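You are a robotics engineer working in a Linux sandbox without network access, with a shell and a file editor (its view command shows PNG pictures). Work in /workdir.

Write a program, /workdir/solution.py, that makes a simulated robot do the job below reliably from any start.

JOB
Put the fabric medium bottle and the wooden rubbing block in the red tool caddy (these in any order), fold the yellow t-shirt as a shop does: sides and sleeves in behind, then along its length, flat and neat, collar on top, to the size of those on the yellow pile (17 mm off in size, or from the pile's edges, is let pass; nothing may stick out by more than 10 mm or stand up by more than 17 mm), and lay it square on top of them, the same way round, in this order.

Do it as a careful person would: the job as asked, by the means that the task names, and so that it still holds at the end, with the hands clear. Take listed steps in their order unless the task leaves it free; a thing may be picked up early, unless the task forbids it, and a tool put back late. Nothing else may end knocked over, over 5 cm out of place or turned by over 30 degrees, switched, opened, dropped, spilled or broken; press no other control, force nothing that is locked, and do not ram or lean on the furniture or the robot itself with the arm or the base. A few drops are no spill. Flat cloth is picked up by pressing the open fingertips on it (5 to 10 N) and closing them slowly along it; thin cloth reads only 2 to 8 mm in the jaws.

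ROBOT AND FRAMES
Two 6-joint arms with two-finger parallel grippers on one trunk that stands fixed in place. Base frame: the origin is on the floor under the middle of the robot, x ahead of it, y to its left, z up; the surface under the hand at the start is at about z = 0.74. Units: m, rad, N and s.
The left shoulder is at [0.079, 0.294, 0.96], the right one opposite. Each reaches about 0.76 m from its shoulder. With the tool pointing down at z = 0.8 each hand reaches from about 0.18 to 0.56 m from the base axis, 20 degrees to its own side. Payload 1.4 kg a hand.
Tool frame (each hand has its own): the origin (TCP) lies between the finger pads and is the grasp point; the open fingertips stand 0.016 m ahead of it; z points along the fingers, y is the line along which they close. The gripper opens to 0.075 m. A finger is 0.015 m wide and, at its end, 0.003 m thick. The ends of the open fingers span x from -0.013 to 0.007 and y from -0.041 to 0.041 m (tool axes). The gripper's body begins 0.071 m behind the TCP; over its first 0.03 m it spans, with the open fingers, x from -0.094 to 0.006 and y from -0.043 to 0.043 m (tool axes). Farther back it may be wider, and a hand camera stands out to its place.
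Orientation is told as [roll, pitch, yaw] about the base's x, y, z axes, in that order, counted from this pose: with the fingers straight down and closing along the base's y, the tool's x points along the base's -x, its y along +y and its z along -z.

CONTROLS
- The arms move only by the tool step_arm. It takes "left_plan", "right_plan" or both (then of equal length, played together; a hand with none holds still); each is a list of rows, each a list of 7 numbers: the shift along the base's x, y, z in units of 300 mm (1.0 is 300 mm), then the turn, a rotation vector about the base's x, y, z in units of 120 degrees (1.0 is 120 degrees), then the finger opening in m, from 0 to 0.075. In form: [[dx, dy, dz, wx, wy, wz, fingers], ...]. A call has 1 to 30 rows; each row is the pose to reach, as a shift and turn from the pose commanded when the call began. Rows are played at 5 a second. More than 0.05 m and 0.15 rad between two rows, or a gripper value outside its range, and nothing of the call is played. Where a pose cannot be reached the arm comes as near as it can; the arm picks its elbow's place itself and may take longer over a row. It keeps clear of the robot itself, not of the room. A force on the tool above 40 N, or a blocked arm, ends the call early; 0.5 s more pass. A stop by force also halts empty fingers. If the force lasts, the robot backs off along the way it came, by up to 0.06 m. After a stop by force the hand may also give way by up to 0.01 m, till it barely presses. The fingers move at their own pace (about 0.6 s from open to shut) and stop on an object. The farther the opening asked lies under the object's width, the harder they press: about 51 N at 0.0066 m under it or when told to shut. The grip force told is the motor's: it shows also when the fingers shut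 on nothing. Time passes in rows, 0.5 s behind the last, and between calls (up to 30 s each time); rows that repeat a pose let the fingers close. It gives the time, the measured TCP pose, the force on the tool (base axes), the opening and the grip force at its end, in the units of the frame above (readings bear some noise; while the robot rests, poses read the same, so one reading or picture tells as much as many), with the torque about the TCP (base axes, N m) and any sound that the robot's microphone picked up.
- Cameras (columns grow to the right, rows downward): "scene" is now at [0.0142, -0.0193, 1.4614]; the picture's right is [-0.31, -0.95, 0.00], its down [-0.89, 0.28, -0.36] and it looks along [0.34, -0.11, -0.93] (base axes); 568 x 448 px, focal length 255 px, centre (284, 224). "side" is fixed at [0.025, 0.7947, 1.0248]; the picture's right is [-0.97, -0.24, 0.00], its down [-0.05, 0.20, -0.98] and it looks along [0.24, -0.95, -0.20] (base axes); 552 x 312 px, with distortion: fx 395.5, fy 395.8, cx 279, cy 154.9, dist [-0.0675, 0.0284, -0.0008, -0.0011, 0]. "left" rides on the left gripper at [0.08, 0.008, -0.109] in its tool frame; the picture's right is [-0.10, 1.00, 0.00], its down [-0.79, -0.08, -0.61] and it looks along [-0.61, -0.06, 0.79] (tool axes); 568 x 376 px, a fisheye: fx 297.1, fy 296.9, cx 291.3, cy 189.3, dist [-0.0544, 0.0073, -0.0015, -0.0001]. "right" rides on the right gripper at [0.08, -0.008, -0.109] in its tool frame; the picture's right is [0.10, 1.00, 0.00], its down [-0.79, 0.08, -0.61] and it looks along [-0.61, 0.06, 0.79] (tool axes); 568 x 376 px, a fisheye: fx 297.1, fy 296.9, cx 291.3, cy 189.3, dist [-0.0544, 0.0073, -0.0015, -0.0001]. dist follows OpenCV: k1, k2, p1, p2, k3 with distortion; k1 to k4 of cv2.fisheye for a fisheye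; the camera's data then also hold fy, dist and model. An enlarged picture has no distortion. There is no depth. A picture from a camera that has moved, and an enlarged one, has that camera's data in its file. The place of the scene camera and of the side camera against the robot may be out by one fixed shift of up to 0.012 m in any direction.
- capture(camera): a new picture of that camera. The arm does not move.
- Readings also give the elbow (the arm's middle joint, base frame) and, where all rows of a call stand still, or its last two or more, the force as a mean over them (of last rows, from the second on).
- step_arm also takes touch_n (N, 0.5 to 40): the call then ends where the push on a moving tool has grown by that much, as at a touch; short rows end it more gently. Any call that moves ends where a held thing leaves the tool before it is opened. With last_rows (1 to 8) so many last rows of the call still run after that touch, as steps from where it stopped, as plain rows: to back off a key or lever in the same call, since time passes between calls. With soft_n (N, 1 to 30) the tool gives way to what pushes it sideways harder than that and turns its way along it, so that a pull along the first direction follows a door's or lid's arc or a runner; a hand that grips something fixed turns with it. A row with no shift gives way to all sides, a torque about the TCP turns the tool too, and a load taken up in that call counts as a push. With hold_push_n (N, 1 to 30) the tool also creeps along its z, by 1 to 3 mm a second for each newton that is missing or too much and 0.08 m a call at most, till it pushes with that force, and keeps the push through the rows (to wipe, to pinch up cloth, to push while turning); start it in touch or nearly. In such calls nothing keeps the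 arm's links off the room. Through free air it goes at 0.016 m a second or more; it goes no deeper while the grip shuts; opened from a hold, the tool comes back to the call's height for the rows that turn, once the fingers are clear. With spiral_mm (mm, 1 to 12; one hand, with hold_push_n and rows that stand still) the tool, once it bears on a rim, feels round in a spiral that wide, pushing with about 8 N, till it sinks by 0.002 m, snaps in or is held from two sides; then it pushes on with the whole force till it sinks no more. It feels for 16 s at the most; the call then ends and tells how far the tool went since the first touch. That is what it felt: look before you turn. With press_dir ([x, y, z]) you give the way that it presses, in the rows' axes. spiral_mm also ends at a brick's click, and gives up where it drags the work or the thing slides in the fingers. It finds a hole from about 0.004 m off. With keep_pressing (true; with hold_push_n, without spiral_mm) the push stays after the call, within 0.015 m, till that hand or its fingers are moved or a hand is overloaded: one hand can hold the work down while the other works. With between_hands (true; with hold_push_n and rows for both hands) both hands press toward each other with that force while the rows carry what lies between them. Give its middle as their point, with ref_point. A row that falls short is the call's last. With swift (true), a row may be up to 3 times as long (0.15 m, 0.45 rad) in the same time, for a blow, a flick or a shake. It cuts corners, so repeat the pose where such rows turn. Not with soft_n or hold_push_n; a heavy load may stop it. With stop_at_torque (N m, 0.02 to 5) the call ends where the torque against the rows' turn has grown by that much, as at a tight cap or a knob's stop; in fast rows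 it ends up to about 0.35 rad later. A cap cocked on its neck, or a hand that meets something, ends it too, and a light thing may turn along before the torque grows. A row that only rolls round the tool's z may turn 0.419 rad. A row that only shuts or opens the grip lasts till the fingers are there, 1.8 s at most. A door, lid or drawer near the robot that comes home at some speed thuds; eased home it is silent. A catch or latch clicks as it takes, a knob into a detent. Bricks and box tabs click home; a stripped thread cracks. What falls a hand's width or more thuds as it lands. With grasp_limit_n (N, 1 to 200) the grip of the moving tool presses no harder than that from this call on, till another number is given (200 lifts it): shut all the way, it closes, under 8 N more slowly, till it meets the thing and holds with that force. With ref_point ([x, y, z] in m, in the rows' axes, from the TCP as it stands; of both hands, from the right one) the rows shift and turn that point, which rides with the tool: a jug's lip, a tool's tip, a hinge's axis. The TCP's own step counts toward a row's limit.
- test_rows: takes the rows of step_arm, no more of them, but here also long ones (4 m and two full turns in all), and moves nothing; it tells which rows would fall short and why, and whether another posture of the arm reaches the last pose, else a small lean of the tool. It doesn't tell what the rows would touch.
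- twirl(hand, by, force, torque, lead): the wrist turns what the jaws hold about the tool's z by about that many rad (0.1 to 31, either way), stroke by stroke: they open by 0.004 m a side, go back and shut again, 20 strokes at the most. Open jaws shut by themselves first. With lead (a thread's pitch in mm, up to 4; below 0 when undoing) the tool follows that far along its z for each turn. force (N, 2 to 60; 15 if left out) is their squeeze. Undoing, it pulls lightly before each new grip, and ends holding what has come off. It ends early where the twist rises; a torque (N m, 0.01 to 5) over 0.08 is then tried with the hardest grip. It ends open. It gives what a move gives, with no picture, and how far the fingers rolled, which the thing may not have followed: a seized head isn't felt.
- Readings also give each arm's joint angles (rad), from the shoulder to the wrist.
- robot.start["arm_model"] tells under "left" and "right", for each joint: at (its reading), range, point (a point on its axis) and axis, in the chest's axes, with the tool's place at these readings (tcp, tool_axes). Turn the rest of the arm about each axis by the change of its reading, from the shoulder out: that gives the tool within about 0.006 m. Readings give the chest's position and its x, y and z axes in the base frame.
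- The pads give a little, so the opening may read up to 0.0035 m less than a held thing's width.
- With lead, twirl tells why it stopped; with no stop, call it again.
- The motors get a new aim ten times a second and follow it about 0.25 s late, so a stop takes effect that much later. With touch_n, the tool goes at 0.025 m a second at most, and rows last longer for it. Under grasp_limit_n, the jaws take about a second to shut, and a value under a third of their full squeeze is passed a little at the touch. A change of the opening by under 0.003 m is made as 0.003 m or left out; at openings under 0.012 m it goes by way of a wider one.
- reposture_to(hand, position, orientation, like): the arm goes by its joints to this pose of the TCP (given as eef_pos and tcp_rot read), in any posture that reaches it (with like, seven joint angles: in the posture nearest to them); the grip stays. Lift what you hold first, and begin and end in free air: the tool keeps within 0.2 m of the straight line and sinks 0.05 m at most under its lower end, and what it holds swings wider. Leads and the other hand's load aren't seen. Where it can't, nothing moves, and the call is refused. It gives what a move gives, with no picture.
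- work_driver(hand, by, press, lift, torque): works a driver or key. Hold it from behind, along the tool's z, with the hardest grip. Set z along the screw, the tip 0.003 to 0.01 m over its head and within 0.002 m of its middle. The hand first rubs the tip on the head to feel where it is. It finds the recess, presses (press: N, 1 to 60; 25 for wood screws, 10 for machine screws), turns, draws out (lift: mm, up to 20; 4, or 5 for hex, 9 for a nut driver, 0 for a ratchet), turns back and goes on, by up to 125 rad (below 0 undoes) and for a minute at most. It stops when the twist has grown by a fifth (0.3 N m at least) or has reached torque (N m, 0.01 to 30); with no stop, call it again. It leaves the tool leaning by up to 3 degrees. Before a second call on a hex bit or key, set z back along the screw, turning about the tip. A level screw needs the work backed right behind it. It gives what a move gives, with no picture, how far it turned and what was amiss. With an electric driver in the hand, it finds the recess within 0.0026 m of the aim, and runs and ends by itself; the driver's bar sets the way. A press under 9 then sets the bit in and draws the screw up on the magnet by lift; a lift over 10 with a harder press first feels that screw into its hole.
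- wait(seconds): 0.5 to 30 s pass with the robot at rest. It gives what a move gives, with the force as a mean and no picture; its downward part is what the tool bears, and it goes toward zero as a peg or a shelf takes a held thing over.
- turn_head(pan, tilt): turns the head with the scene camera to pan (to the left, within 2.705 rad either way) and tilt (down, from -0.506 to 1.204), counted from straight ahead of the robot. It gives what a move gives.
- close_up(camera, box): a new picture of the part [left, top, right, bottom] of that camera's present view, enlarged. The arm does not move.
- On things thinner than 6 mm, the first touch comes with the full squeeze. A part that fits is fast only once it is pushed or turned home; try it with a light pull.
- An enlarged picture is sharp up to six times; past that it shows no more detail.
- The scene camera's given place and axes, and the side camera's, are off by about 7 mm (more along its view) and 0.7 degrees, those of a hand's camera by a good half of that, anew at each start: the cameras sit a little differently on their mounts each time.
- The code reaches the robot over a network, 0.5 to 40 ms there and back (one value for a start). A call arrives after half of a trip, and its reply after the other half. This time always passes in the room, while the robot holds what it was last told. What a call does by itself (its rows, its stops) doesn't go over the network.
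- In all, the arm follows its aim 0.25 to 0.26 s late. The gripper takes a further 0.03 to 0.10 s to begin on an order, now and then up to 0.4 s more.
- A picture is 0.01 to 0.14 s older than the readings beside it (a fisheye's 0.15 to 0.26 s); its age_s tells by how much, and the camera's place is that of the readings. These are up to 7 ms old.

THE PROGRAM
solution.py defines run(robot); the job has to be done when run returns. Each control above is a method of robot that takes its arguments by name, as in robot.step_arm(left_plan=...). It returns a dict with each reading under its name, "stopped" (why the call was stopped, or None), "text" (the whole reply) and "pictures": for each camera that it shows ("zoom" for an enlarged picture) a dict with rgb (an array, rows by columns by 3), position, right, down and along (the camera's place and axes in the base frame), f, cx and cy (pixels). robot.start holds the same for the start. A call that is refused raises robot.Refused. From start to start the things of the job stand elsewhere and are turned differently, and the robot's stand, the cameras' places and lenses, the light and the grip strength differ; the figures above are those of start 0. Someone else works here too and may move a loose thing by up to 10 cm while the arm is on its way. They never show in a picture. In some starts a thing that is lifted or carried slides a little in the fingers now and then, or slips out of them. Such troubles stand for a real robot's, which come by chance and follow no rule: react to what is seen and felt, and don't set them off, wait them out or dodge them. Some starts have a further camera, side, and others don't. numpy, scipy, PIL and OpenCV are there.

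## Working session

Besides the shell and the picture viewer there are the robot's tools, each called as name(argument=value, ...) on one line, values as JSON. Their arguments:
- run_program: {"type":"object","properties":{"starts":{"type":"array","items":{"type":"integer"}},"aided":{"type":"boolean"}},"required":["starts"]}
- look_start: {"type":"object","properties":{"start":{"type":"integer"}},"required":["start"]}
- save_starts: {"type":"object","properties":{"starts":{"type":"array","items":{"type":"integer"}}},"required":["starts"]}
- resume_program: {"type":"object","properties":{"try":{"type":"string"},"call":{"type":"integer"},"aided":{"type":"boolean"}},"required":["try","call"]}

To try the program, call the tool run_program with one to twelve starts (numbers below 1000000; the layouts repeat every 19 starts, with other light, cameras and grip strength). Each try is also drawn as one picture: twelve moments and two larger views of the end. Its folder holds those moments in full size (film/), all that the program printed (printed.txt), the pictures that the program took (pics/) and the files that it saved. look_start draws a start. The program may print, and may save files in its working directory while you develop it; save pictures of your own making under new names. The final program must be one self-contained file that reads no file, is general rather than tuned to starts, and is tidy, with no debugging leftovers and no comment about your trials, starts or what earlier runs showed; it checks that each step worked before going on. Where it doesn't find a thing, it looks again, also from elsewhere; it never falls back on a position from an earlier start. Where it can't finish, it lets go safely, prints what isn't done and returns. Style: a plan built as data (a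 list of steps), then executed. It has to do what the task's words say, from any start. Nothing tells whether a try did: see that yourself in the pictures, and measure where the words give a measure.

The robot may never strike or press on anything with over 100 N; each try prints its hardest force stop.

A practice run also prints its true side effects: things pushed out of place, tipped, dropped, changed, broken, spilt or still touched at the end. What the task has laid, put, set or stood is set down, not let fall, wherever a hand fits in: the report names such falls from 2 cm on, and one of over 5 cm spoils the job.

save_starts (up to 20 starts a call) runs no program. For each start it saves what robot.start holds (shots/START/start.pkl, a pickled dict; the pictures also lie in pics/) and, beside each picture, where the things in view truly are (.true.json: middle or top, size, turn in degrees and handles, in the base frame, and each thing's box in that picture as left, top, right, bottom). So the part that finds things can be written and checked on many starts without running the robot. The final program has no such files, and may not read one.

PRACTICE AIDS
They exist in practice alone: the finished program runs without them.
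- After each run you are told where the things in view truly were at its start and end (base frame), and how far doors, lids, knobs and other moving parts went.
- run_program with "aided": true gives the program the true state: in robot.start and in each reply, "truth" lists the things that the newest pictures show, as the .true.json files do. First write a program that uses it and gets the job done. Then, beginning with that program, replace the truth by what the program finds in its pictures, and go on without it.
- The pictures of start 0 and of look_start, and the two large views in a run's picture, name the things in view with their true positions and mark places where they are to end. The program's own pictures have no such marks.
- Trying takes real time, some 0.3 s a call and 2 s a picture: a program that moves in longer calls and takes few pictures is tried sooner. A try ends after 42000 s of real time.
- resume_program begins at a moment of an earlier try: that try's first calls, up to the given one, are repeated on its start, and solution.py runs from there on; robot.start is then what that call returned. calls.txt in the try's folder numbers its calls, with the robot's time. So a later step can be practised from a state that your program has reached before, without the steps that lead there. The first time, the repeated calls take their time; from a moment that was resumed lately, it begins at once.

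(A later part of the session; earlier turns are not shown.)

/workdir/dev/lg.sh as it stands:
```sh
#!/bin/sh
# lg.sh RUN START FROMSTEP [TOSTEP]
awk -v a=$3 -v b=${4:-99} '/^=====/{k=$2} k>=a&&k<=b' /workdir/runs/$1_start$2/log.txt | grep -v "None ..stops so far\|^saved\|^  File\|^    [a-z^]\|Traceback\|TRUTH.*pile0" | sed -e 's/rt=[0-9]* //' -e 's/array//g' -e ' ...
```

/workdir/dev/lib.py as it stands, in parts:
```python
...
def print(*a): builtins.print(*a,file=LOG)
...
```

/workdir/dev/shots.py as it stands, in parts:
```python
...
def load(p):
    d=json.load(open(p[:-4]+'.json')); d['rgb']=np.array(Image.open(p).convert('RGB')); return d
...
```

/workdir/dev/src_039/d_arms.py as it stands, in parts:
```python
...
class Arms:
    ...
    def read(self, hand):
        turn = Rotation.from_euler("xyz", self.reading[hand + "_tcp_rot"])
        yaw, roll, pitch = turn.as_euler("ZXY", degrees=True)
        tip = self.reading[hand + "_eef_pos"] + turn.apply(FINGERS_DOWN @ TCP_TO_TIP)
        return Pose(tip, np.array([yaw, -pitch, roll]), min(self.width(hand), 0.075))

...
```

```bash
cd /workdir; W=190 dev/lg.sh 039 57 1 1 | grep -v "capture\|reposture\|close_up\|register\|settle\|find_caddy" | cut -c1-170 | head -90
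```

```text
===== 1 put the bottle in the caddy
 > look_for Frame(origin=([0.2065, 0.1105]), angle=0.0)
#20 t=22.1 move<hover_over n=14 L p=[0.2112 0.1125 0.8691] e=[ 2 4 -1] lean=[-37 0 1] F=[-1.5, 3.0, -1.3] w=0.0749 g=0.1
 > hover_over Frame(origin=([0.2074, 0.1097]), angle=0.0)
#23 t=23.0 move<pick_up n=1 L p=[0.2116 0.1101 0.8691] e=[ 2 2 -1] lean=[-37 0 1] F=[-3.4, 4.1, -0.4] w=0.0749 g=0.0
#25 t=23.8 move<pick_up n=1 L p=[0.2101 0.1113 0.8589] e=[0 3 1] lean=[-37 -1 1] F=[-0.3, 0.6, 2.3] w=0.0749 g=0.1
#26 t=26.6 lower<pick_up n=12 L p=[0.2099 0.1086 0.8089] e=[0 0 0] lean=[-37 0 1] F=[0.5, 1.7, 2.1] w=0.0749 g=0.0
 ! None 
#27 t=27.3 lower<pick_up n=5 L p=[0.2101 0.1084 0.808 ] e=[0 0 0] lean=[-37 0 1] F=[-0.6, 1.4, 3.4] w=0.0749 g=0.3
 ! None 
#28 t=28.0 pick_up<put_in_caddy n=1 L p=[0.2128 0.1051 0.8253] e=[ 3 -3 -3] lean=[-37 1 0] F=[1.5, 0.6, -3.5] w=0.0749 g=0.1
#30 t=29.0 move<pick_up n=2 L p=[0.2106 0.1019 0.8561] e=[ 3 -3 -2] lean=[-36 1 0] F=[0.6, -0.5, -3.6] w=0.0749 g=0.0
#32 t=32.0 lower<pick_up n=11 L p=[0.2061 0.1063 0.8213] e=[0 0 0] lean=[-36 0 0] F=[0.0, 0.8, 2.9] w=0.0749 g=0.1
 ! None 
#33 t=32.7 lower<pick_up n=7 L p=[0.2062 0.1062 0.8212] e=[0 0 0] lean=[-36 0 0] F=[-0.4, -0.1, 3.2] w=0.0749 g=0.0
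 ! None 
#34 t=33.5 pick_up<put_in_caddy n=1 L p=[0.2084 0.1027 0.8378] e=[ 2 -3 -3] lean=[-36 1 0] F=[0.7, 0.0, -3.4] w=0.0749 g=0.1
#36 t=34.2 move<pick_up n=1 L p=[0.215 0.1071 0.8547] e=[ 3 -4 -3] lean=[-36 1 0] F=[-0.7, -0.9, -2.8] w=0.0749 g=0.0
#38 t=37.9 lower<pick_up n=11 L p=[0.2102 0.114 0.8011] e=[0 0 0] lean=[-36 0 0] F=[-0.4, -0.6, 3.9] w=0.0749 g=0.1
 ! None 
#39 t=38.6 lower<pick_up n=4 L p=[0.2103 0.1142 0.8009] e=[0 0 0] lean=[-36 0 0] F=[1.3, -1.3, 1.1] w=0.0749 g=0.1
 ! None 
#40 t=39.4 pick_up<put_in_caddy n=1 L p=[0.2136 0.1102 0.8176] e=[ 3 -4 -3] lean=[-36 1 0] F=[0.1, 0.7, -3.3] w=0.0749 g=0.1
#42 t=40.3 move<pick_up n=2 L p=[0.2105 0.098 0.8526] e=[ 5 -3 -5] lean=[-37 1 0] F=[1.4, -0.2, -3.5] w=0.0749 g=0.0
#44 t=42.4 lower<pick_up n=11 L p=[0.2025 0.1039 0.8418] e=[0 0 0] lean=[-37 0 0] F=[-1.0, 1.1, 2.7] w=0.0749 g=0.0
 ! None 
#45 t=43.1 lower<pick_up n=9 L p=[0.2026 0.1039 0.8418] e=[0 0 0] lean=[-37 0 0] F=[-0.7, 1.6, 1.9] w=0.0749 g=0.0
 ! None 
#46 t=43.9 pick_up<put_in_caddy n=1 L p=[0.205 0.1005 0.859 ] e=[ 2 -3 -3] lean=[-37 1 0] F=[0.6, -0.4, -2.3] w=0.0749 g=0.1
#47 t=44.6 grip<set_down_and_clear n=1 L p=[0.2038 0.1026 0.8601] e=[ 1 -1 -2] lean=[-37 0 0] F=[-0.1, 1.9, -2.0] w=0.0749 g=0.1
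#49 t=48.3 move<park n=15 L p=[0.3762 0.4172 1.1143] e=[-4 -3 -6] lean=[15 59 0] F=[-2.7, -2.2, -3.8] w=0.0451 g=0.1
 > look_for Frame(origin=([0.2064, 0.1105]), angle=0.0)
#53 t=52.8 move<hover_over n=14 L p=[0.2092 0.1101 0.8715] e=[0 1 1] lean=[-37 0 0] F=[-1.7, 3.9, -1.2] w=0.0749 g=0.0
 > hover_over Frame(origin=([0.2068, 0.1101]), angle=0.0)
#56 t=53.8 move<pick_up n=1 L p=[0.2089 0.1099 0.8709] e=[0 2 1] lean=[-37 0 0] F=[-3.4, 2.8, -0.1] w=0.0749 g=0.1
#58 t=54.5 move<pick_up n=1 L p=[0.2075 0.1108 0.8605] e=[-2 2 2] lean=[-37 0 0] F=[-0.5, 0.4, 1.9] w=0.0749 g=0.0
#59 t=57.0 lower<pick_up n=12 L p=[0.2095 0.1095 0.8126] e=[0 0 0] lean=[-37 0 0] F=[-0.3, 0.8, 3.2] w=0.0749 g=0.1
 ! None 
#60 t=57.8 lower<pick_up n=6 L p=[0.2097 0.1093 0.8125] e=[0 0 0] lean=[-37 0 0] F=[-0.8, 0.5, 2.2] w=0.0749 g=0.0
 ! None 
#61 t=58.5 pick_up<put_in_caddy n=1 L p=[0.2117 0.1059 0.8286] e=[ 2 -3 -4] lean=[-37 1 0] F=[0.5, -0.2, -2.9] w=0.0749 g=0.0
#63 t=59.4 move<pick_up n=1 L p=[0.2093 0.1037 0.854 ] e=[ 2 -1 -4] lean=[-37 1 0] F=[1.6, -1.3, -3.5] w=0.0749 g=0.0
#64 t=61.5 lower<pick_up n=11 L p=[0.2072 0.1057 0.821 ] e=[0 0 0] lean=[-37 0 0] F=[-0.2, 1.4, 2.8] w=0.0749 g=0.1
 ! None 
#65 t=62.3 lower<pick_up n=6 L p=[0.207 0.1056 0.8201] e=[0 0 0] lean=[-37 0 0] F=[-0.6, 0.0, 3.1] w=0.0749 g=0.0
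 ! None 
#66 t=63.0 pick_up<put_in_caddy n=1 L p=[0.2102 0.1037 0.8366] e=[ 3 -2 -4] lean=[-36 1 0] F=[0.1, -0.9, -3.2] w=0.0749 g=0.0
#68 t=63.8 move<pick_up n=1 L p=[0.2141 0.1085 0.8547] e=[ 3 -3 -3] lean=[-36 1 0] F=[0.3, -1.0, -2.5] w=0.0749 g=0.0
#70 t=67.3 lower<pick_up n=11 L p=[0.2099 0.1139 0.8056] e=[0 0 0] lean=[-36 0 0] F=[-1.3, 0.1, 3.3] w=0.0749 g=0.0
 ! None 
#71 t=68.1 lower<pick_up n=5 L p=[0.2102 0.1136 0.8053] e=[0 0 0] lean=[-36 0 0] F=[-0.3, 0.2, 2.8] w=0.0749 g=0.0
 ! None 
#72 t=68.8 pick_up<put_in_caddy n=1 L p=[0.2126 0.1109 0.8215] e=[ 2 -3 -4] lean=[-36 1 0] F=[0.0, 0.0, -4.0] w=0.0749 g=0.1
#74 t=69.8 move<pick_up n=2 L p=[0.2088 0.0998 0.8554] e=[ 4 -2 -3] lean=[-37 1 0] F=[1.0, 0.6, -3.5] w=0.0749 g=0.0
#76 t=71.3 lower<pick_up n=11 L p=[0.2017 0.1041 0.8548] e=[0 0 0] lean=[-37 0 0] F=[2.8, -3.0, 0.1] w=0.0749 g=0.1
 ! None 
#77 t=72.0 pick_up<put_in_caddy n=1 L p=[0.2041 0.1007 0.8728] e=[ 2 -3 -2] lean=[-37 1 0] F=[1.0, 0.4, -2.1] w=0.0749 g=0.1
#78 t=72.7 grip<set_down_and_clear n=1 L p=[0.2022 0.1029 0.8737] e=[ 1 -1 -1] lean=[-37 0 0] F=[0.3, 1.3, -4.0] w=0.0749 g=0.1
#80 t=76.6 move<park n=16 L p=[0.375 0.4166 1.1123] e=[-5 -3 -8] lean=[15 58 0] F=[-3.4, -1.6, -4.9] w=0.0451 g=0.1
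 > look_for Frame(origin=([0.2089, 0.1111]), angle=0.0)
#84 t=81.1 move<hover_over n=14 L p=[0.2133 0.1124 0.8696] e=[2 3 0] lean=[-37 0 1] F=[-2.5, 4.0, -1.3] w=0.0749 g=0.0
 > hover_over Frame(origin=([0.2075, 0.1103]), angle=0.0)
#87 t=82.1 move<pick_up n=1 L p=[0.2108 0.1106 0.8692] e=[ 1 2 -1] lean=[-37 0 1] F=[3.8, -4.3, 0.0] w=0.0749 g=0.1
#89 t=82.8 move<pick_up n=1 L p=[0.2096 0.1118 0.8597] e=[0 3 2] lean=[-37 0 1] F=[-0.9, 0.7, 2.5] w=0.0749 g=0.1
#90 t=86.0 lower<pick_up n=12 L p=[0.2105 0.1096 0.8008] e=[0 0 0] lean=[-37 0 0] F=[-0.2, 0.1, 3.3] w=0.0749 g=0.1
 ! None 
#91 t=86.7 lower<pick_up n=5 L p=[0.2109 0.1102 0.8 ] e=[0 0 0] lean=[-37 0 0] F=[-0.3, 0.4, 3.6] w=0.0749 g=0.0
 ! None 
#92 t=87.5 pick_up<put_in_caddy n=1 L p=[0.213 0.1072 0.8166] e=[ 2 -3 -3] lean=[-37 1 0] F=[1.1, -0.6, -2.9] w=0.0749 g=0.1
#94 t=88.4 move<pick_up n=2 L p=[0.2108 0.1025 0.854 ] e=[ 3 -3 -4] lean=[-37 1 0] F=[1.3, 1.1, -4.0] w=0.0749 g=0.1
#96 t=91.2 lower<pick_up n=11 L p=[0.2043 0.1083 0.8233] e=[0 0 0] lean=[-37 0 0] F=[0.5, 0.4, 3.3] w=0.0749 g=0.1
 ! None 
#97 t=91.9 lower<pick_up n=7 L p=[0.2046 0.1081 0.8233] e=[0 0 0] lean=[-37 0 0] F=[-0.7, 1.0, 2.4] w=0.0749 g=0.0
 ! None 
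#98 t=92.6 pick_up<put_in_caddy n=1 L p=[0.2077 0.1046 0.8404] e=[ 3 -4 -3] lean=[-37 1 0] F=[1.2, 0.4, -2.7] w=0.0749 g=0.0
#100 t=93.4 move<pick_up n=1 L p=[0.2147 0.107 0.854 ] e=[ 2 -5 -4] lean=[-36 1 0] F=[-0.1, -1.2, -3.0] w=0.0749 g=0.1
#102 t=98.0 lower<pick_up n=11 L p=[0.2114 0.1148 0.7793] e=[0 0 0] lean=[-36 0 0] F=[-0.8, -0.5, 3.6] w=0.0749 g=0.0
 ! None 
#103 t=98.7 lower<pick_up n=1 L p=[0.2113 0.1143 0.7774] e=[0 0 0] lean=[-36 0 0] F=[-0.3, -1.0, 2.9] w=0.0749 g=0.0
 ! None 
#104 t=101.1 grip<pick_up n=1 L p=[0.2116 0.1136 0.7767] e=[ 0 -1 -1] lean=[-36 0 0] F=[-0.3, 2.4, -0.5] w=0.0381 g=30.0
#106 t=102.3 move<pick_up n=3 L p=[0.214 0.1047 0.8455] e=[ 4 -4 -4] lean=[-37 1 -1] F=[0.9, 0.6, -4.4] w=0.0381 g=29.9
#108 t=103.7 move<set_in_caddy n=4 L p=[0.2957 0.0934 0.8536] e=[2 0 0] lean=[-12 1 -1] F=[-4.4, 3.5, -1.4] w=0.0381 g=30.0
#111 t=105.9 move<set_in_caddy n=7 L p=[0.2944 0.2493 0.8532] e=[-3 -2 -1] lean=[-9 0 0] F=[4.9, -2.2, -1.5] w=0.0381 g=29.7
#112 t=109.8 lower<set_in_caddy n=12 L p=[0.2932 0.2524 0.7836] e=[0 0 0] lean=[-10 -1 0] F=[1.2, -0.6, -1.2] w=0.0381 g=29.9
 ! stopped in row 11 (left hand): the force on the tool changed by as much as was asked; the commanded pose now lies on the row's line, as far along as the tool got 
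#113 t=110.8 lower<set_in_caddy n=3 L p=[0.2931 0.2525 0.7836] e=[0 0 0] lean=[-10 -1 0] F=[3.8, -0.7, -0.1] w=0.0381 g=29.3
 ! stopped in row 2 (left hand): the force on the tool changed by as much as was asked; the commanded pose now lies on the row's line, as far along as the tool got 
#114 t=112.1 grip<set_down_and_clear n=1 L p=[0.2929 0.2526 0.7836] e=[0 0 0] lean=[-10 -1 0] F=[0.1, -0.2, -0.4] w=0.056 g=0.1
#116 t=115.6 move<park n=14 L p=[0.3775 0.4194 1.1136] e=[-2 -1 -6] lean=[15 58 0] F=[0.8, -0.5, -2.3] w=0.0451 g=0.1
```

```bash
cd /workdir; grep -l "held thing left" runs/*/log.txt; python3 - <<'EOF'
import glob,re,json
n=0
for f in sorted(glob.glob('runs/*/log.txt')):
    t=open(f).read()
    if '===== 3' not in t or '===== 1 put' not in t: continue
    n+=1
    s=t.split('===== 1 put')[1].split('===== 3')[0]
    k=s.count('grip<pick_up'); low=[l[:60]+l[l.index('w='):] for l in s.split('\n') if ('move<set_in_caddy' in l or 'move<pick_up n=3' in l) and ' g=' in l and float(l.split(' g=')[1])<15 and 'set_in' in l]
    lf=re.findall(r'look_for Frame\(origin=\(\[(.*?)\]',s)
    if k!=2 or low or len(lf)!=4: print(f[5:-8],k,len(lf),low[:1])
print(n)
xs=[]
for f in glob.glob('shots/*/pics/*scene*.true.json'):
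    d=json.load(open(f)); d=d if isinstance(d,list) else d.get('things',d)
    for t in d:
        if 'bottle' in t['name']: xs.append((t['centre'][0],f.split('/')[1]))
print(sorted(xs)[:10],len(xs))
EOF
```

```text
runs/006_start0/log.txt
runs/006_start23/log.txt
runs/006_start4/log.txt
runs/006_start42/log.txt
runs/007_start21/log.txt
runs/014_start4/log.txt
runs/017_start2/log.txt
runs/035_start7/log.txt
runs/037_start9/log.txt
runs/039_start57/log.txt
014_start10 2 0 []
014_start17 2 0 []
014_start18 2 0 []
014_start2 2 0 []
014_start4 2 0 []
014_start7 2 0 []
017_start10 2 0 []
017_start18 2 0 []
017_start2 3 0 []
017_start4 2 0 []
017_start9 2 0 []
021_start0 2 0 []
021_start10 3 0 []
021_start14 2 0 []
021_start17 2 0 []
021_start9 2 0 []
027_start1 2 0 []
027_start10 2 0 []
027_start13 2 0 []
027_start18 2 0 []
027_start2 2 0 []
027_start4 2 0 []
031_start1 2 0 []
031_start10 2 0 []
031_start13 2 0 []
031_start18 2 0 []
031_start2 2 0 []
031_start4 2 0 []
034_start10 2 0 []
034_start12 2 0 []
034_start18 2 0 []
034_start2 2 0 []
034_start4 2 0 []
034_start9 2 0 []
035_start10 2 0 []
035_start12 2 0 []
035_start18 2 0 []
035_start2 2 0 []
035_start4 2 0 []
036_start10 2 0 []
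036_start12 2 0 []
036_start28 2 0 []
036_start4 2 0 []
036_start40 2 0 []
036_start7 2 0 []
037_start12 2 0 []
037_start14 2 0 []
037_start17 2 0 []
037_start4 2 0 []
037_start40 2 0 []
037_start9 3 0 ['#65 t=65.6 rt=150 move<set_in_caddy n=4 L p=[0.4442 0.0424 0w=0.0124 g=0.1']
038_start12 2 0 []
038_start14 2 0 []
038_start17 2 0 []
038_start4 2 0 []
038_start40 2 0 []
038_start9 2 0 []
039_start47 2 0 []
039_start52 2 0 []
039_start55 2 0 []
039_start57 2 0 ['#136 t=131.0 rt=376 move<set_in_caddy n=8 L p=[0.3776 0.241 w=0.0422 g=0.1']
039_start59 2 0 []
039_start61 2 0 []
63
[(0.197, '3'), (0.211, '0'), (0.242, '5'), (0.247, '11'), (0.247, '17'), (0.248, '12'), (0.267, '1'), (0.271, '18'), (0.3, '2'), (0.325, '6')] 19
```

```bash
cd /workdir; for r in "037 9" "035 7"; do set -- $r; echo == $r; grep -B5 -A3 "held thing left" runs/$1_start$2/log.txt | cut -c1-170; done; for r in 017_start2 021_start10; do echo == $r; awk '/===== 1/,/===== 3/' runs/$r/log.txt | grep "step_arm\| L p=" | grep -v "g=0\.[0-9]$" | cut -c1-170 | head -12; done
```

```text
== 037 9
#59 t=57.9 rt=132 move<pick_up n=1 L p=[0.536  0.0396 0.7971] e=[0 0 3] lean=[-4 18  0] F=[-2.7, 0.9, 1.6] w=0.064 g=0.0
#60 t=60.2 rt=136 pick_up<put_in_caddy n=5 L p=[0.5314 0.0407 0.7543] e=[-4  1  6] lean=[-5 17  0] F=[-0.5, 0.0, 10.5] w=0.0636 g=0.1
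#61 t=62.0 rt=140 grip<pick_up n=1 L p=[0.532  0.0375 0.7539] e=[-4 -2  6] lean=[-5 17 -1] F=[-9.5, 6.1, 7.7] w=0.0416 g=33.1
#63 t=63.2 rt=145 move<pick_up n=3 L p=[0.5348 0.0351 0.8248] e=[ 0 -1 -7] lean=[-5 20 -1] F=[2.4, -0.7, -3.1] w=0.0416 g=33.8
#65 t=65.6 rt=150 move<set_in_caddy n=4 L p=[0.4442 0.0424 0.8311] e=[0 0 0] lean=[23 17  0] F=[1.4, -1.4, 0.1] w=0.0124 g=0.1
    ! stopped in row 4 (left hand): the held thing left the tool; the commanded pose is now the measured one ['stopped in row 4 (left hand): the held thing left the tool;
#66 t=66.7 rt=153 grip<set_down_and_clear n=1 L p=[0.4443 0.0427 0.831 ] e=[0 0 0] lean=[23 17  0] F=[0.0, -0.5, -0.3] w=0.056 g=0.0
#68 t=70.0 rt=158 move<park n=13 L p=[0.3756 0.4218 1.1167] e=[-4  2 -3] lean=[18 59  0] F=[0.2, -0.9, -2.5] w=0.0452 g=0.1
#69 t=70.7 rt=160 park<set_down_and_clear reposture_to {'hand': 'left', 'position': [0.3642102870388623, 0.412258639924383, 1.1208098775299802], 'orientation': [-2.775557
== 035 7
#49 t=50.6 rt=184 settle<pick_up n=1 L p=[0.4967 0.0184 0.7963] e=[2 1 3] lean=[38 19 -3] F=[-9.4, 7.2, 0.7] w=0.0639 g=0.0
#50 t=51.3 rt=186 settle<pick_up n=1 L p=[0.491  0.0221 0.7915] e=[-1  3 -2] lean=[38 18 -2] F=[8.8, -6.9, -1.8] w=0.0639 g=0.0
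#51 t=53.4 rt=193 pick_up<put_in_caddy n=4 L p=[0.4922 0.0209 0.7577] e=[0 2 4] lean=[39 18 -3] F=[-0.2, 0.5, 3.0] w=0.0639 g=0.0
#52 t=55.0 rt=217 grip<pick_up n=1 L p=[0.4927 0.0197 0.7561] e=[1 1 2] lean=[39 18 -3] F=[-9.1, 7.5, 0.1] w=0.0417 g=31.6
#54 t=56.9 rt=248 move<pick_up n=3 L p=[0.4938 0.0202 0.8295] e=[0 0 0] lean=[39 18 -3] F=[0.3, 0.0, -0.2] w=0.0128 g=0.1
    ! stopped in row 3 (left hand): the held thing left the tool; the commanded pose is now the measured one ['stopped in row 3 (left hand): the held thing left the tool;
#55 t=58.0 rt=251 grip<set_down_and_clear n=1 L p=[0.4958 0.0196 0.8317] e=[ 2 -1  2] lean=[39 19 -3] F=[-11.1, 6.9, -0.4] w=0.0563 g=0.0
#57 t=61.5 rt=260 move<park n=14 L p=[0.3774 0.4224 1.1187] e=[-3  2 -1] lean=[18 59  0] F=[-0.4, -1.1, -2.4] w=0.0452 g=0.0
#58 t=62.2 rt=263 park<set_down_and_clear reposture_to {'hand': 'left', 'position': [0.36785256132720606, 0.41787669042924164, 1.1315250265956625], 'orientation': [-2.775
== 017_start2
#22 t=22.5 rt=64 grip<pick_up n=1 L p=[ 0.3069 -0.0491  0.7723] e=[-1  2  0] lean=[-38   0   0] F=[4.2, -7.2, 3.4] w=0.0384 g=30.5
#36 t=39.3 rt=108 grip<pick_up n=1 L p=[ 0.3199 -0.0605  0.7744] e=[2 1 0] lean=[-38   0   0] F=[-6.5, 6.3, 1.6] w=0.0384 g=30.2
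#38 t=40.5 rt=112 move<pick_up n=3 L p=[ 0.3186 -0.0589  0.8314] e=[ 1  0 -5] lean=[-38   1   0] F=[0.6, -1.0, -3.9] w=0.0384 g=29.9
#40 t=41.9 rt=117 move<set_in_caddy n=4 L p=[ 0.4009 -0.0509  0.8396] e=[-2  6  0] lean=[-11   4  -2] F=[1.7, -2.1, 0.4] w=0.0384 g=29.4
#43 t=44.1 rt=128 move<set_in_caddy n=7 L p=[0.4058 0.1179 0.8364] e=[-3  3 -4] lean=[-9 -1  0] F=[7.4, -4.0, -1.8] w=0.0383 g=29.6
#44 t=44.9 rt=132 settle<set_in_caddy n=1 L p=[0.4124 0.1149 0.8396] e=[ 1  2 -3] lean=[-9  0  0] F=[-4.1, 2.4, -2.7] w=0.0383 g=29.6
#45 t=48.8 rt=145 set_in_caddy<put_in_caddy n=9 L p=[0.4096 0.1133 0.7743] e=[-2  1  0] lean=[-10   0   0] F=[-7.7, 5.1, 0.1] w=0.0383 g=29.0
#58 t=63.3 rt=193 grip<pick_up n=1 L p=[ 0.4669 -0.0296  0.748 ] e=[-3  0  0] lean=[-22  10   0] F=[6.3, -5.6, 3.2] w=0.0417 g=30.9
#60 t=64.5 rt=200 move<pick_up n=3 L p=[ 0.4678 -0.0313  0.8058] e=[ 1 -2 -5] lean=[-22  12  -1] F=[1.8, -0.1, -3.3] w=0.0417 g=30.5
#62 t=66.1 rt=209 move<set_in_caddy n=5 L p=[ 0.4021 -0.0569  0.8124] e=[-1  0 -2] lean=[10 10  0] F=[7.7, -6.2, -1.8] w=0.0417 g=30.1
#65 t=68.4 rt=222 move<set_in_caddy n=8 L p=[0.4933 0.1018 0.8096] e=[-5  4 -5] lean=[13  9  1] F=[8.3, -3.5, -0.8] w=0.0417 g=30.4
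#66 t=69.2 rt=226 settle<set_in_caddy n=1 L p=[0.5044 0.0961 0.8182] e=[2 2 0] lean=[12 11  0] F=[-9.3, 4.8, -0.9] w=0.0417 g=30.5
== 021_start10
#26 t=27.1 rt=94 grip<pick_up n=1 L p=[0.3291 0.0073 0.7754] e=[0 2 1] lean=[-33   0   0] F=[-3.8, 2.0, 1.2] w=0.0381 g=33.2
#28 t=28.8 rt=102 move<pick_up n=3 L p=[0.3292 0.0078 0.8339] e=[ 2  0 -2] lean=[-33   0   0] F=[-1.1, 0.6, -3.8] w=0.0378 g=32.5
#30 t=30.0 rt=107 move<set_in_caddy n=3 L p=[0.345  0.0448 0.8384] e=[-1  3 -2] lean=[-12   0   1] F=[6.0, -4.6, -2.9] w=0.0378 g=32.1
#33 t=32.4 rt=121 move<set_in_caddy n=7 L p=[0.3496 0.199  0.8392] e=[-2 -4 -1] lean=[-9 -1 -1] F=[5.5, -3.1, -2.0] w=0.0378 g=31.9
#34 t=33.1 rt=126 settle<set_in_caddy n=1 L p=[0.3502 0.2026 0.8392] e=[-3 -3 -1] lean=[-10  -1  -1] F=[1.2, -1.5, -2.6] w=0.0378 g=31.4
#35 t=35.9 rt=139 set_in_caddy<put_in_caddy n=9 L p=[0.3517 0.204  0.7991] e=[0 0 0] lean=[-10  -1  -1] F=[-5.3, 0.5, -0.4] w=0.0378 g=31.5
#48 t=51.1 rt=192 grip<pick_up n=1 L p=[0.3488 0.1985 0.7764] e=[-1  1  0] lean=[66  0  0] F=[-4.7, 0.5, 0.8] w=0.0381 g=33.1
#50 t=52.3 rt=199 move<pick_up n=3 L p=[0.3497 0.198  0.833 ] e=[ 3 -1 -3] lean=[66  0 -1] F=[0.6, -0.3, -4.5] w=0.0381 g=32.5
#52 t=55.5 rt=215 move<set_in_caddy n=13 L p=[0.3094 0.1475 0.8396] e=[ 1 -2  0] lean=[-32   1   0] F=[0.1, -0.2, -2.2] w=0.0375 g=29.3
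#55 t=58.0 rt=228 move<set_in_caddy n=7 L p=[0.3807 0.2937 0.8397] e=[1 0 0] lean=[-33   1   1] F=[-5.8, 1.0, -0.3] w=0.0375 g=30.3
#56 t=61.3 rt=240 set_in_caddy<put_in_caddy n=9 L p=[0.377  0.2948 0.7837] e=[0 0 0] lean=[-34  -1   0] F=[4.5, -0.8, -0.8] w=0.0378 g=30.4
#71 t=77.4 rt=302 grip<pick_up n=1 L p=[0.4285 0.0099 0.7535] e=[0 2 2] lean=[19  0  0] F=[2.8, -1.6, 2.0] w=0.042 g=32.4
```

```bash
cd /workdir && wc -l src/*.py && cat src/a_head.py && cat src/g_run.py
```

```text
  107 src/a_head.py
  200 src/b_view.py
  112 src/c_find.py
  298 src/d_arms.py
  292 src/e_job.py
  577 src/f_fold.py
   46 src/g_run.py
 1632 total
"""Put the bottle and the block in the caddy, fold the t-shirt and lay it on the pile.

The shirt lies face up, so each fold is made by pinching its line at both ends, lifting it until
the part to be hidden hangs free, and laying the line down over that part. The last fold needs
both hands over the pile, so the pile is drawn in for it and slid back to its place afterwards.

Points are in the base frame, in metres; angles are in degrees.
"""
import copy
import itertools
from dataclasses import dataclass, replace

import cv2
import numpy as np
from scipy import ndimage
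from scipy.spatial import cKDTree
from scipy.spatial.transform import Rotation

HANDS = ("left", "right")
SIDES = {"left": 1, "right": -1}
UP = np.array([0.0, 0.0, 1.0])
LEVEL = np.diag([1.0, 1.0, 0.0])
CORNERS = np.array([(0.5, 0.5), (0.5, -0.5), (-0.5, -0.5), (-0.5, 0.5)])

TABLE_Z = 0.74
CLOTH_Z = 0.743
PILE_Z = 0.78
TABLE_AREA = (0.15, 0.90, -0.85, 0.45)


class Trouble(Exception):
    """A step did not work and cannot be put right."""


# ---------------------------------------------------------------- geometry

def unit(angle):
    return np.array([np.cos(np.radians(angle)), np.sin(np.radians(angle))])


def heading(vector):
    return float(np.degrees(np.arctan2(vector[1], vector[0])))


def raised(points, z):
    """Plane points at height z."""
    points = np.asarray(points, float)[..., :2]
    return np.concatenate([points, np.full(points.shape[:-1] + (1,), z)], -1)


def box_round(points, margin):
    """(least x, greatest x, least y, greatest y) round some points."""
    points = np.atleast_2d(points)[:, :2]
    low, high = points.min(0) - margin, points.max(0) + margin
    return low[0], high[0], low[1], high[1]


def grid_over(box, cell):
    return np.stack(np.meshgrid(np.arange(box[0], box[1], cell), np.arange(box[2], box[3], cell), indexing="ij"), -1)


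def normed(vectors):
    return vectors / (np.linalg.norm(vectors, axis=-1, keepdims=True) + 1e-12)


def trace(corners, z, step=0.002):
    """An outline along some corners, with the cloth on its left: rows of x, y, z and the way into the cloth."""
    corners = np.asarray(corners)
    points = np.vstack([np.linspace(a, b, 1 + int(np.linalg.norm(b - a) / step), endpoint=False)
                        for a, b in zip(corners, corners[1:])])
    return np.hstack([raised(points, z), normed(np.gradient(points, axis=0))[:, ::-1] * [-1, 1]])


@dataclass(frozen=True)
class Frame:
    """A place on the table with a direction: u runs along it, v to the left of it."""
    origin: np.ndarray
    angle: float

    @property
    def axes(self):
        return np.array([unit(self.angle), unit(self.angle + 90)])

    def at(self, uv):
        return self.origin + np.asarray(uv, float) @ self.axes

    def local(self, points):
        return (np.asarray(points, float)[..., :2] - self.origin) @ self.axes.T

    def shifted(self, uv):
        return Frame(self.at(uv), self.angle)

    def towards(self, other, part):
        return Frame(self.origin + part * (other.origin - self.origin), self.angle + part * (other.angle - self.angle))

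    def place(self, outline):
        """An outline given in this frame, in the base frame."""
        return np.column_stack([self.at(outline[:, :2]), outline[:, 2], outline[:, 3:] @ self.axes])


def rectangle(points):
    """The least rectangle round some points: its frame (u along the longer side), length and width."""
    centre, size, angle = cv2.minAreaRect((points * 1000).astype(np.float32))
    if size[0] < size[1]:
        size, angle = size[::-1], angle + 90
    return Frame(np.array(centre) / 1000, (angle + 90) % 180 - 90), size[0] / 1000, size[1] / 1000


# ---------------------------------------------------------------- the plan

def let_go_safely(job):
    """Lowers whatever the hands hold until it is borne, opens them and takes them clear."""
    arms = job.arms
    shut = [hand for hand in HANDS if arms.aim[hand].opening == 0]
    if shut:
        arms.lower(shut, CLOTH_Z + 0.015, 8)
        arms.grip(shut, 0.06)
    arms.park()


PLAN = [
    ("look over the table", survey),
    ("put the bottle in the caddy", put_in_caddy, BOTTLE),
    ("put the block in the caddy", put_in_caddy, BLOCK),
    ("take the shirt by the hem", take_hem),
    ("take the shirt by the shoulder", take_shoulder),
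    ("fold the sides and sleeves in behind", fold_sides),
    ("fold the shirt along its length", fold_length),
    ("slide the shirt outward", push_shirt_out),
    ("draw the pile within reach of both hands", fetch_pile),
    ("lay the shirt on the pile", lay_on_pile),
    ("slide the pile back to its place", return_pile),
]
TIDYING_UP = [("let go safely", let_go_safely), PLAN[-1]]


def carry_out(job, steps):
    """Does steps in order until one fails. Returns the names of those that are not done."""
    for number, (name, action, *arguments) in enumerate(steps):
        try:
            action(job, *arguments)
        except Exception as trouble:
            print(f"Could not {name}: {trouble}.")
            return [step[0] for step in steps[number:]]
    return []


def run(robot):
    job = Job(robot)
    undone = carry_out(job, PLAN)
    if undone and not carry_out(job, TIDYING_UP):
        undone = undone[:-1]
    print(f"Not done: {'; '.join(undone)}." if undone else "Done.")
```

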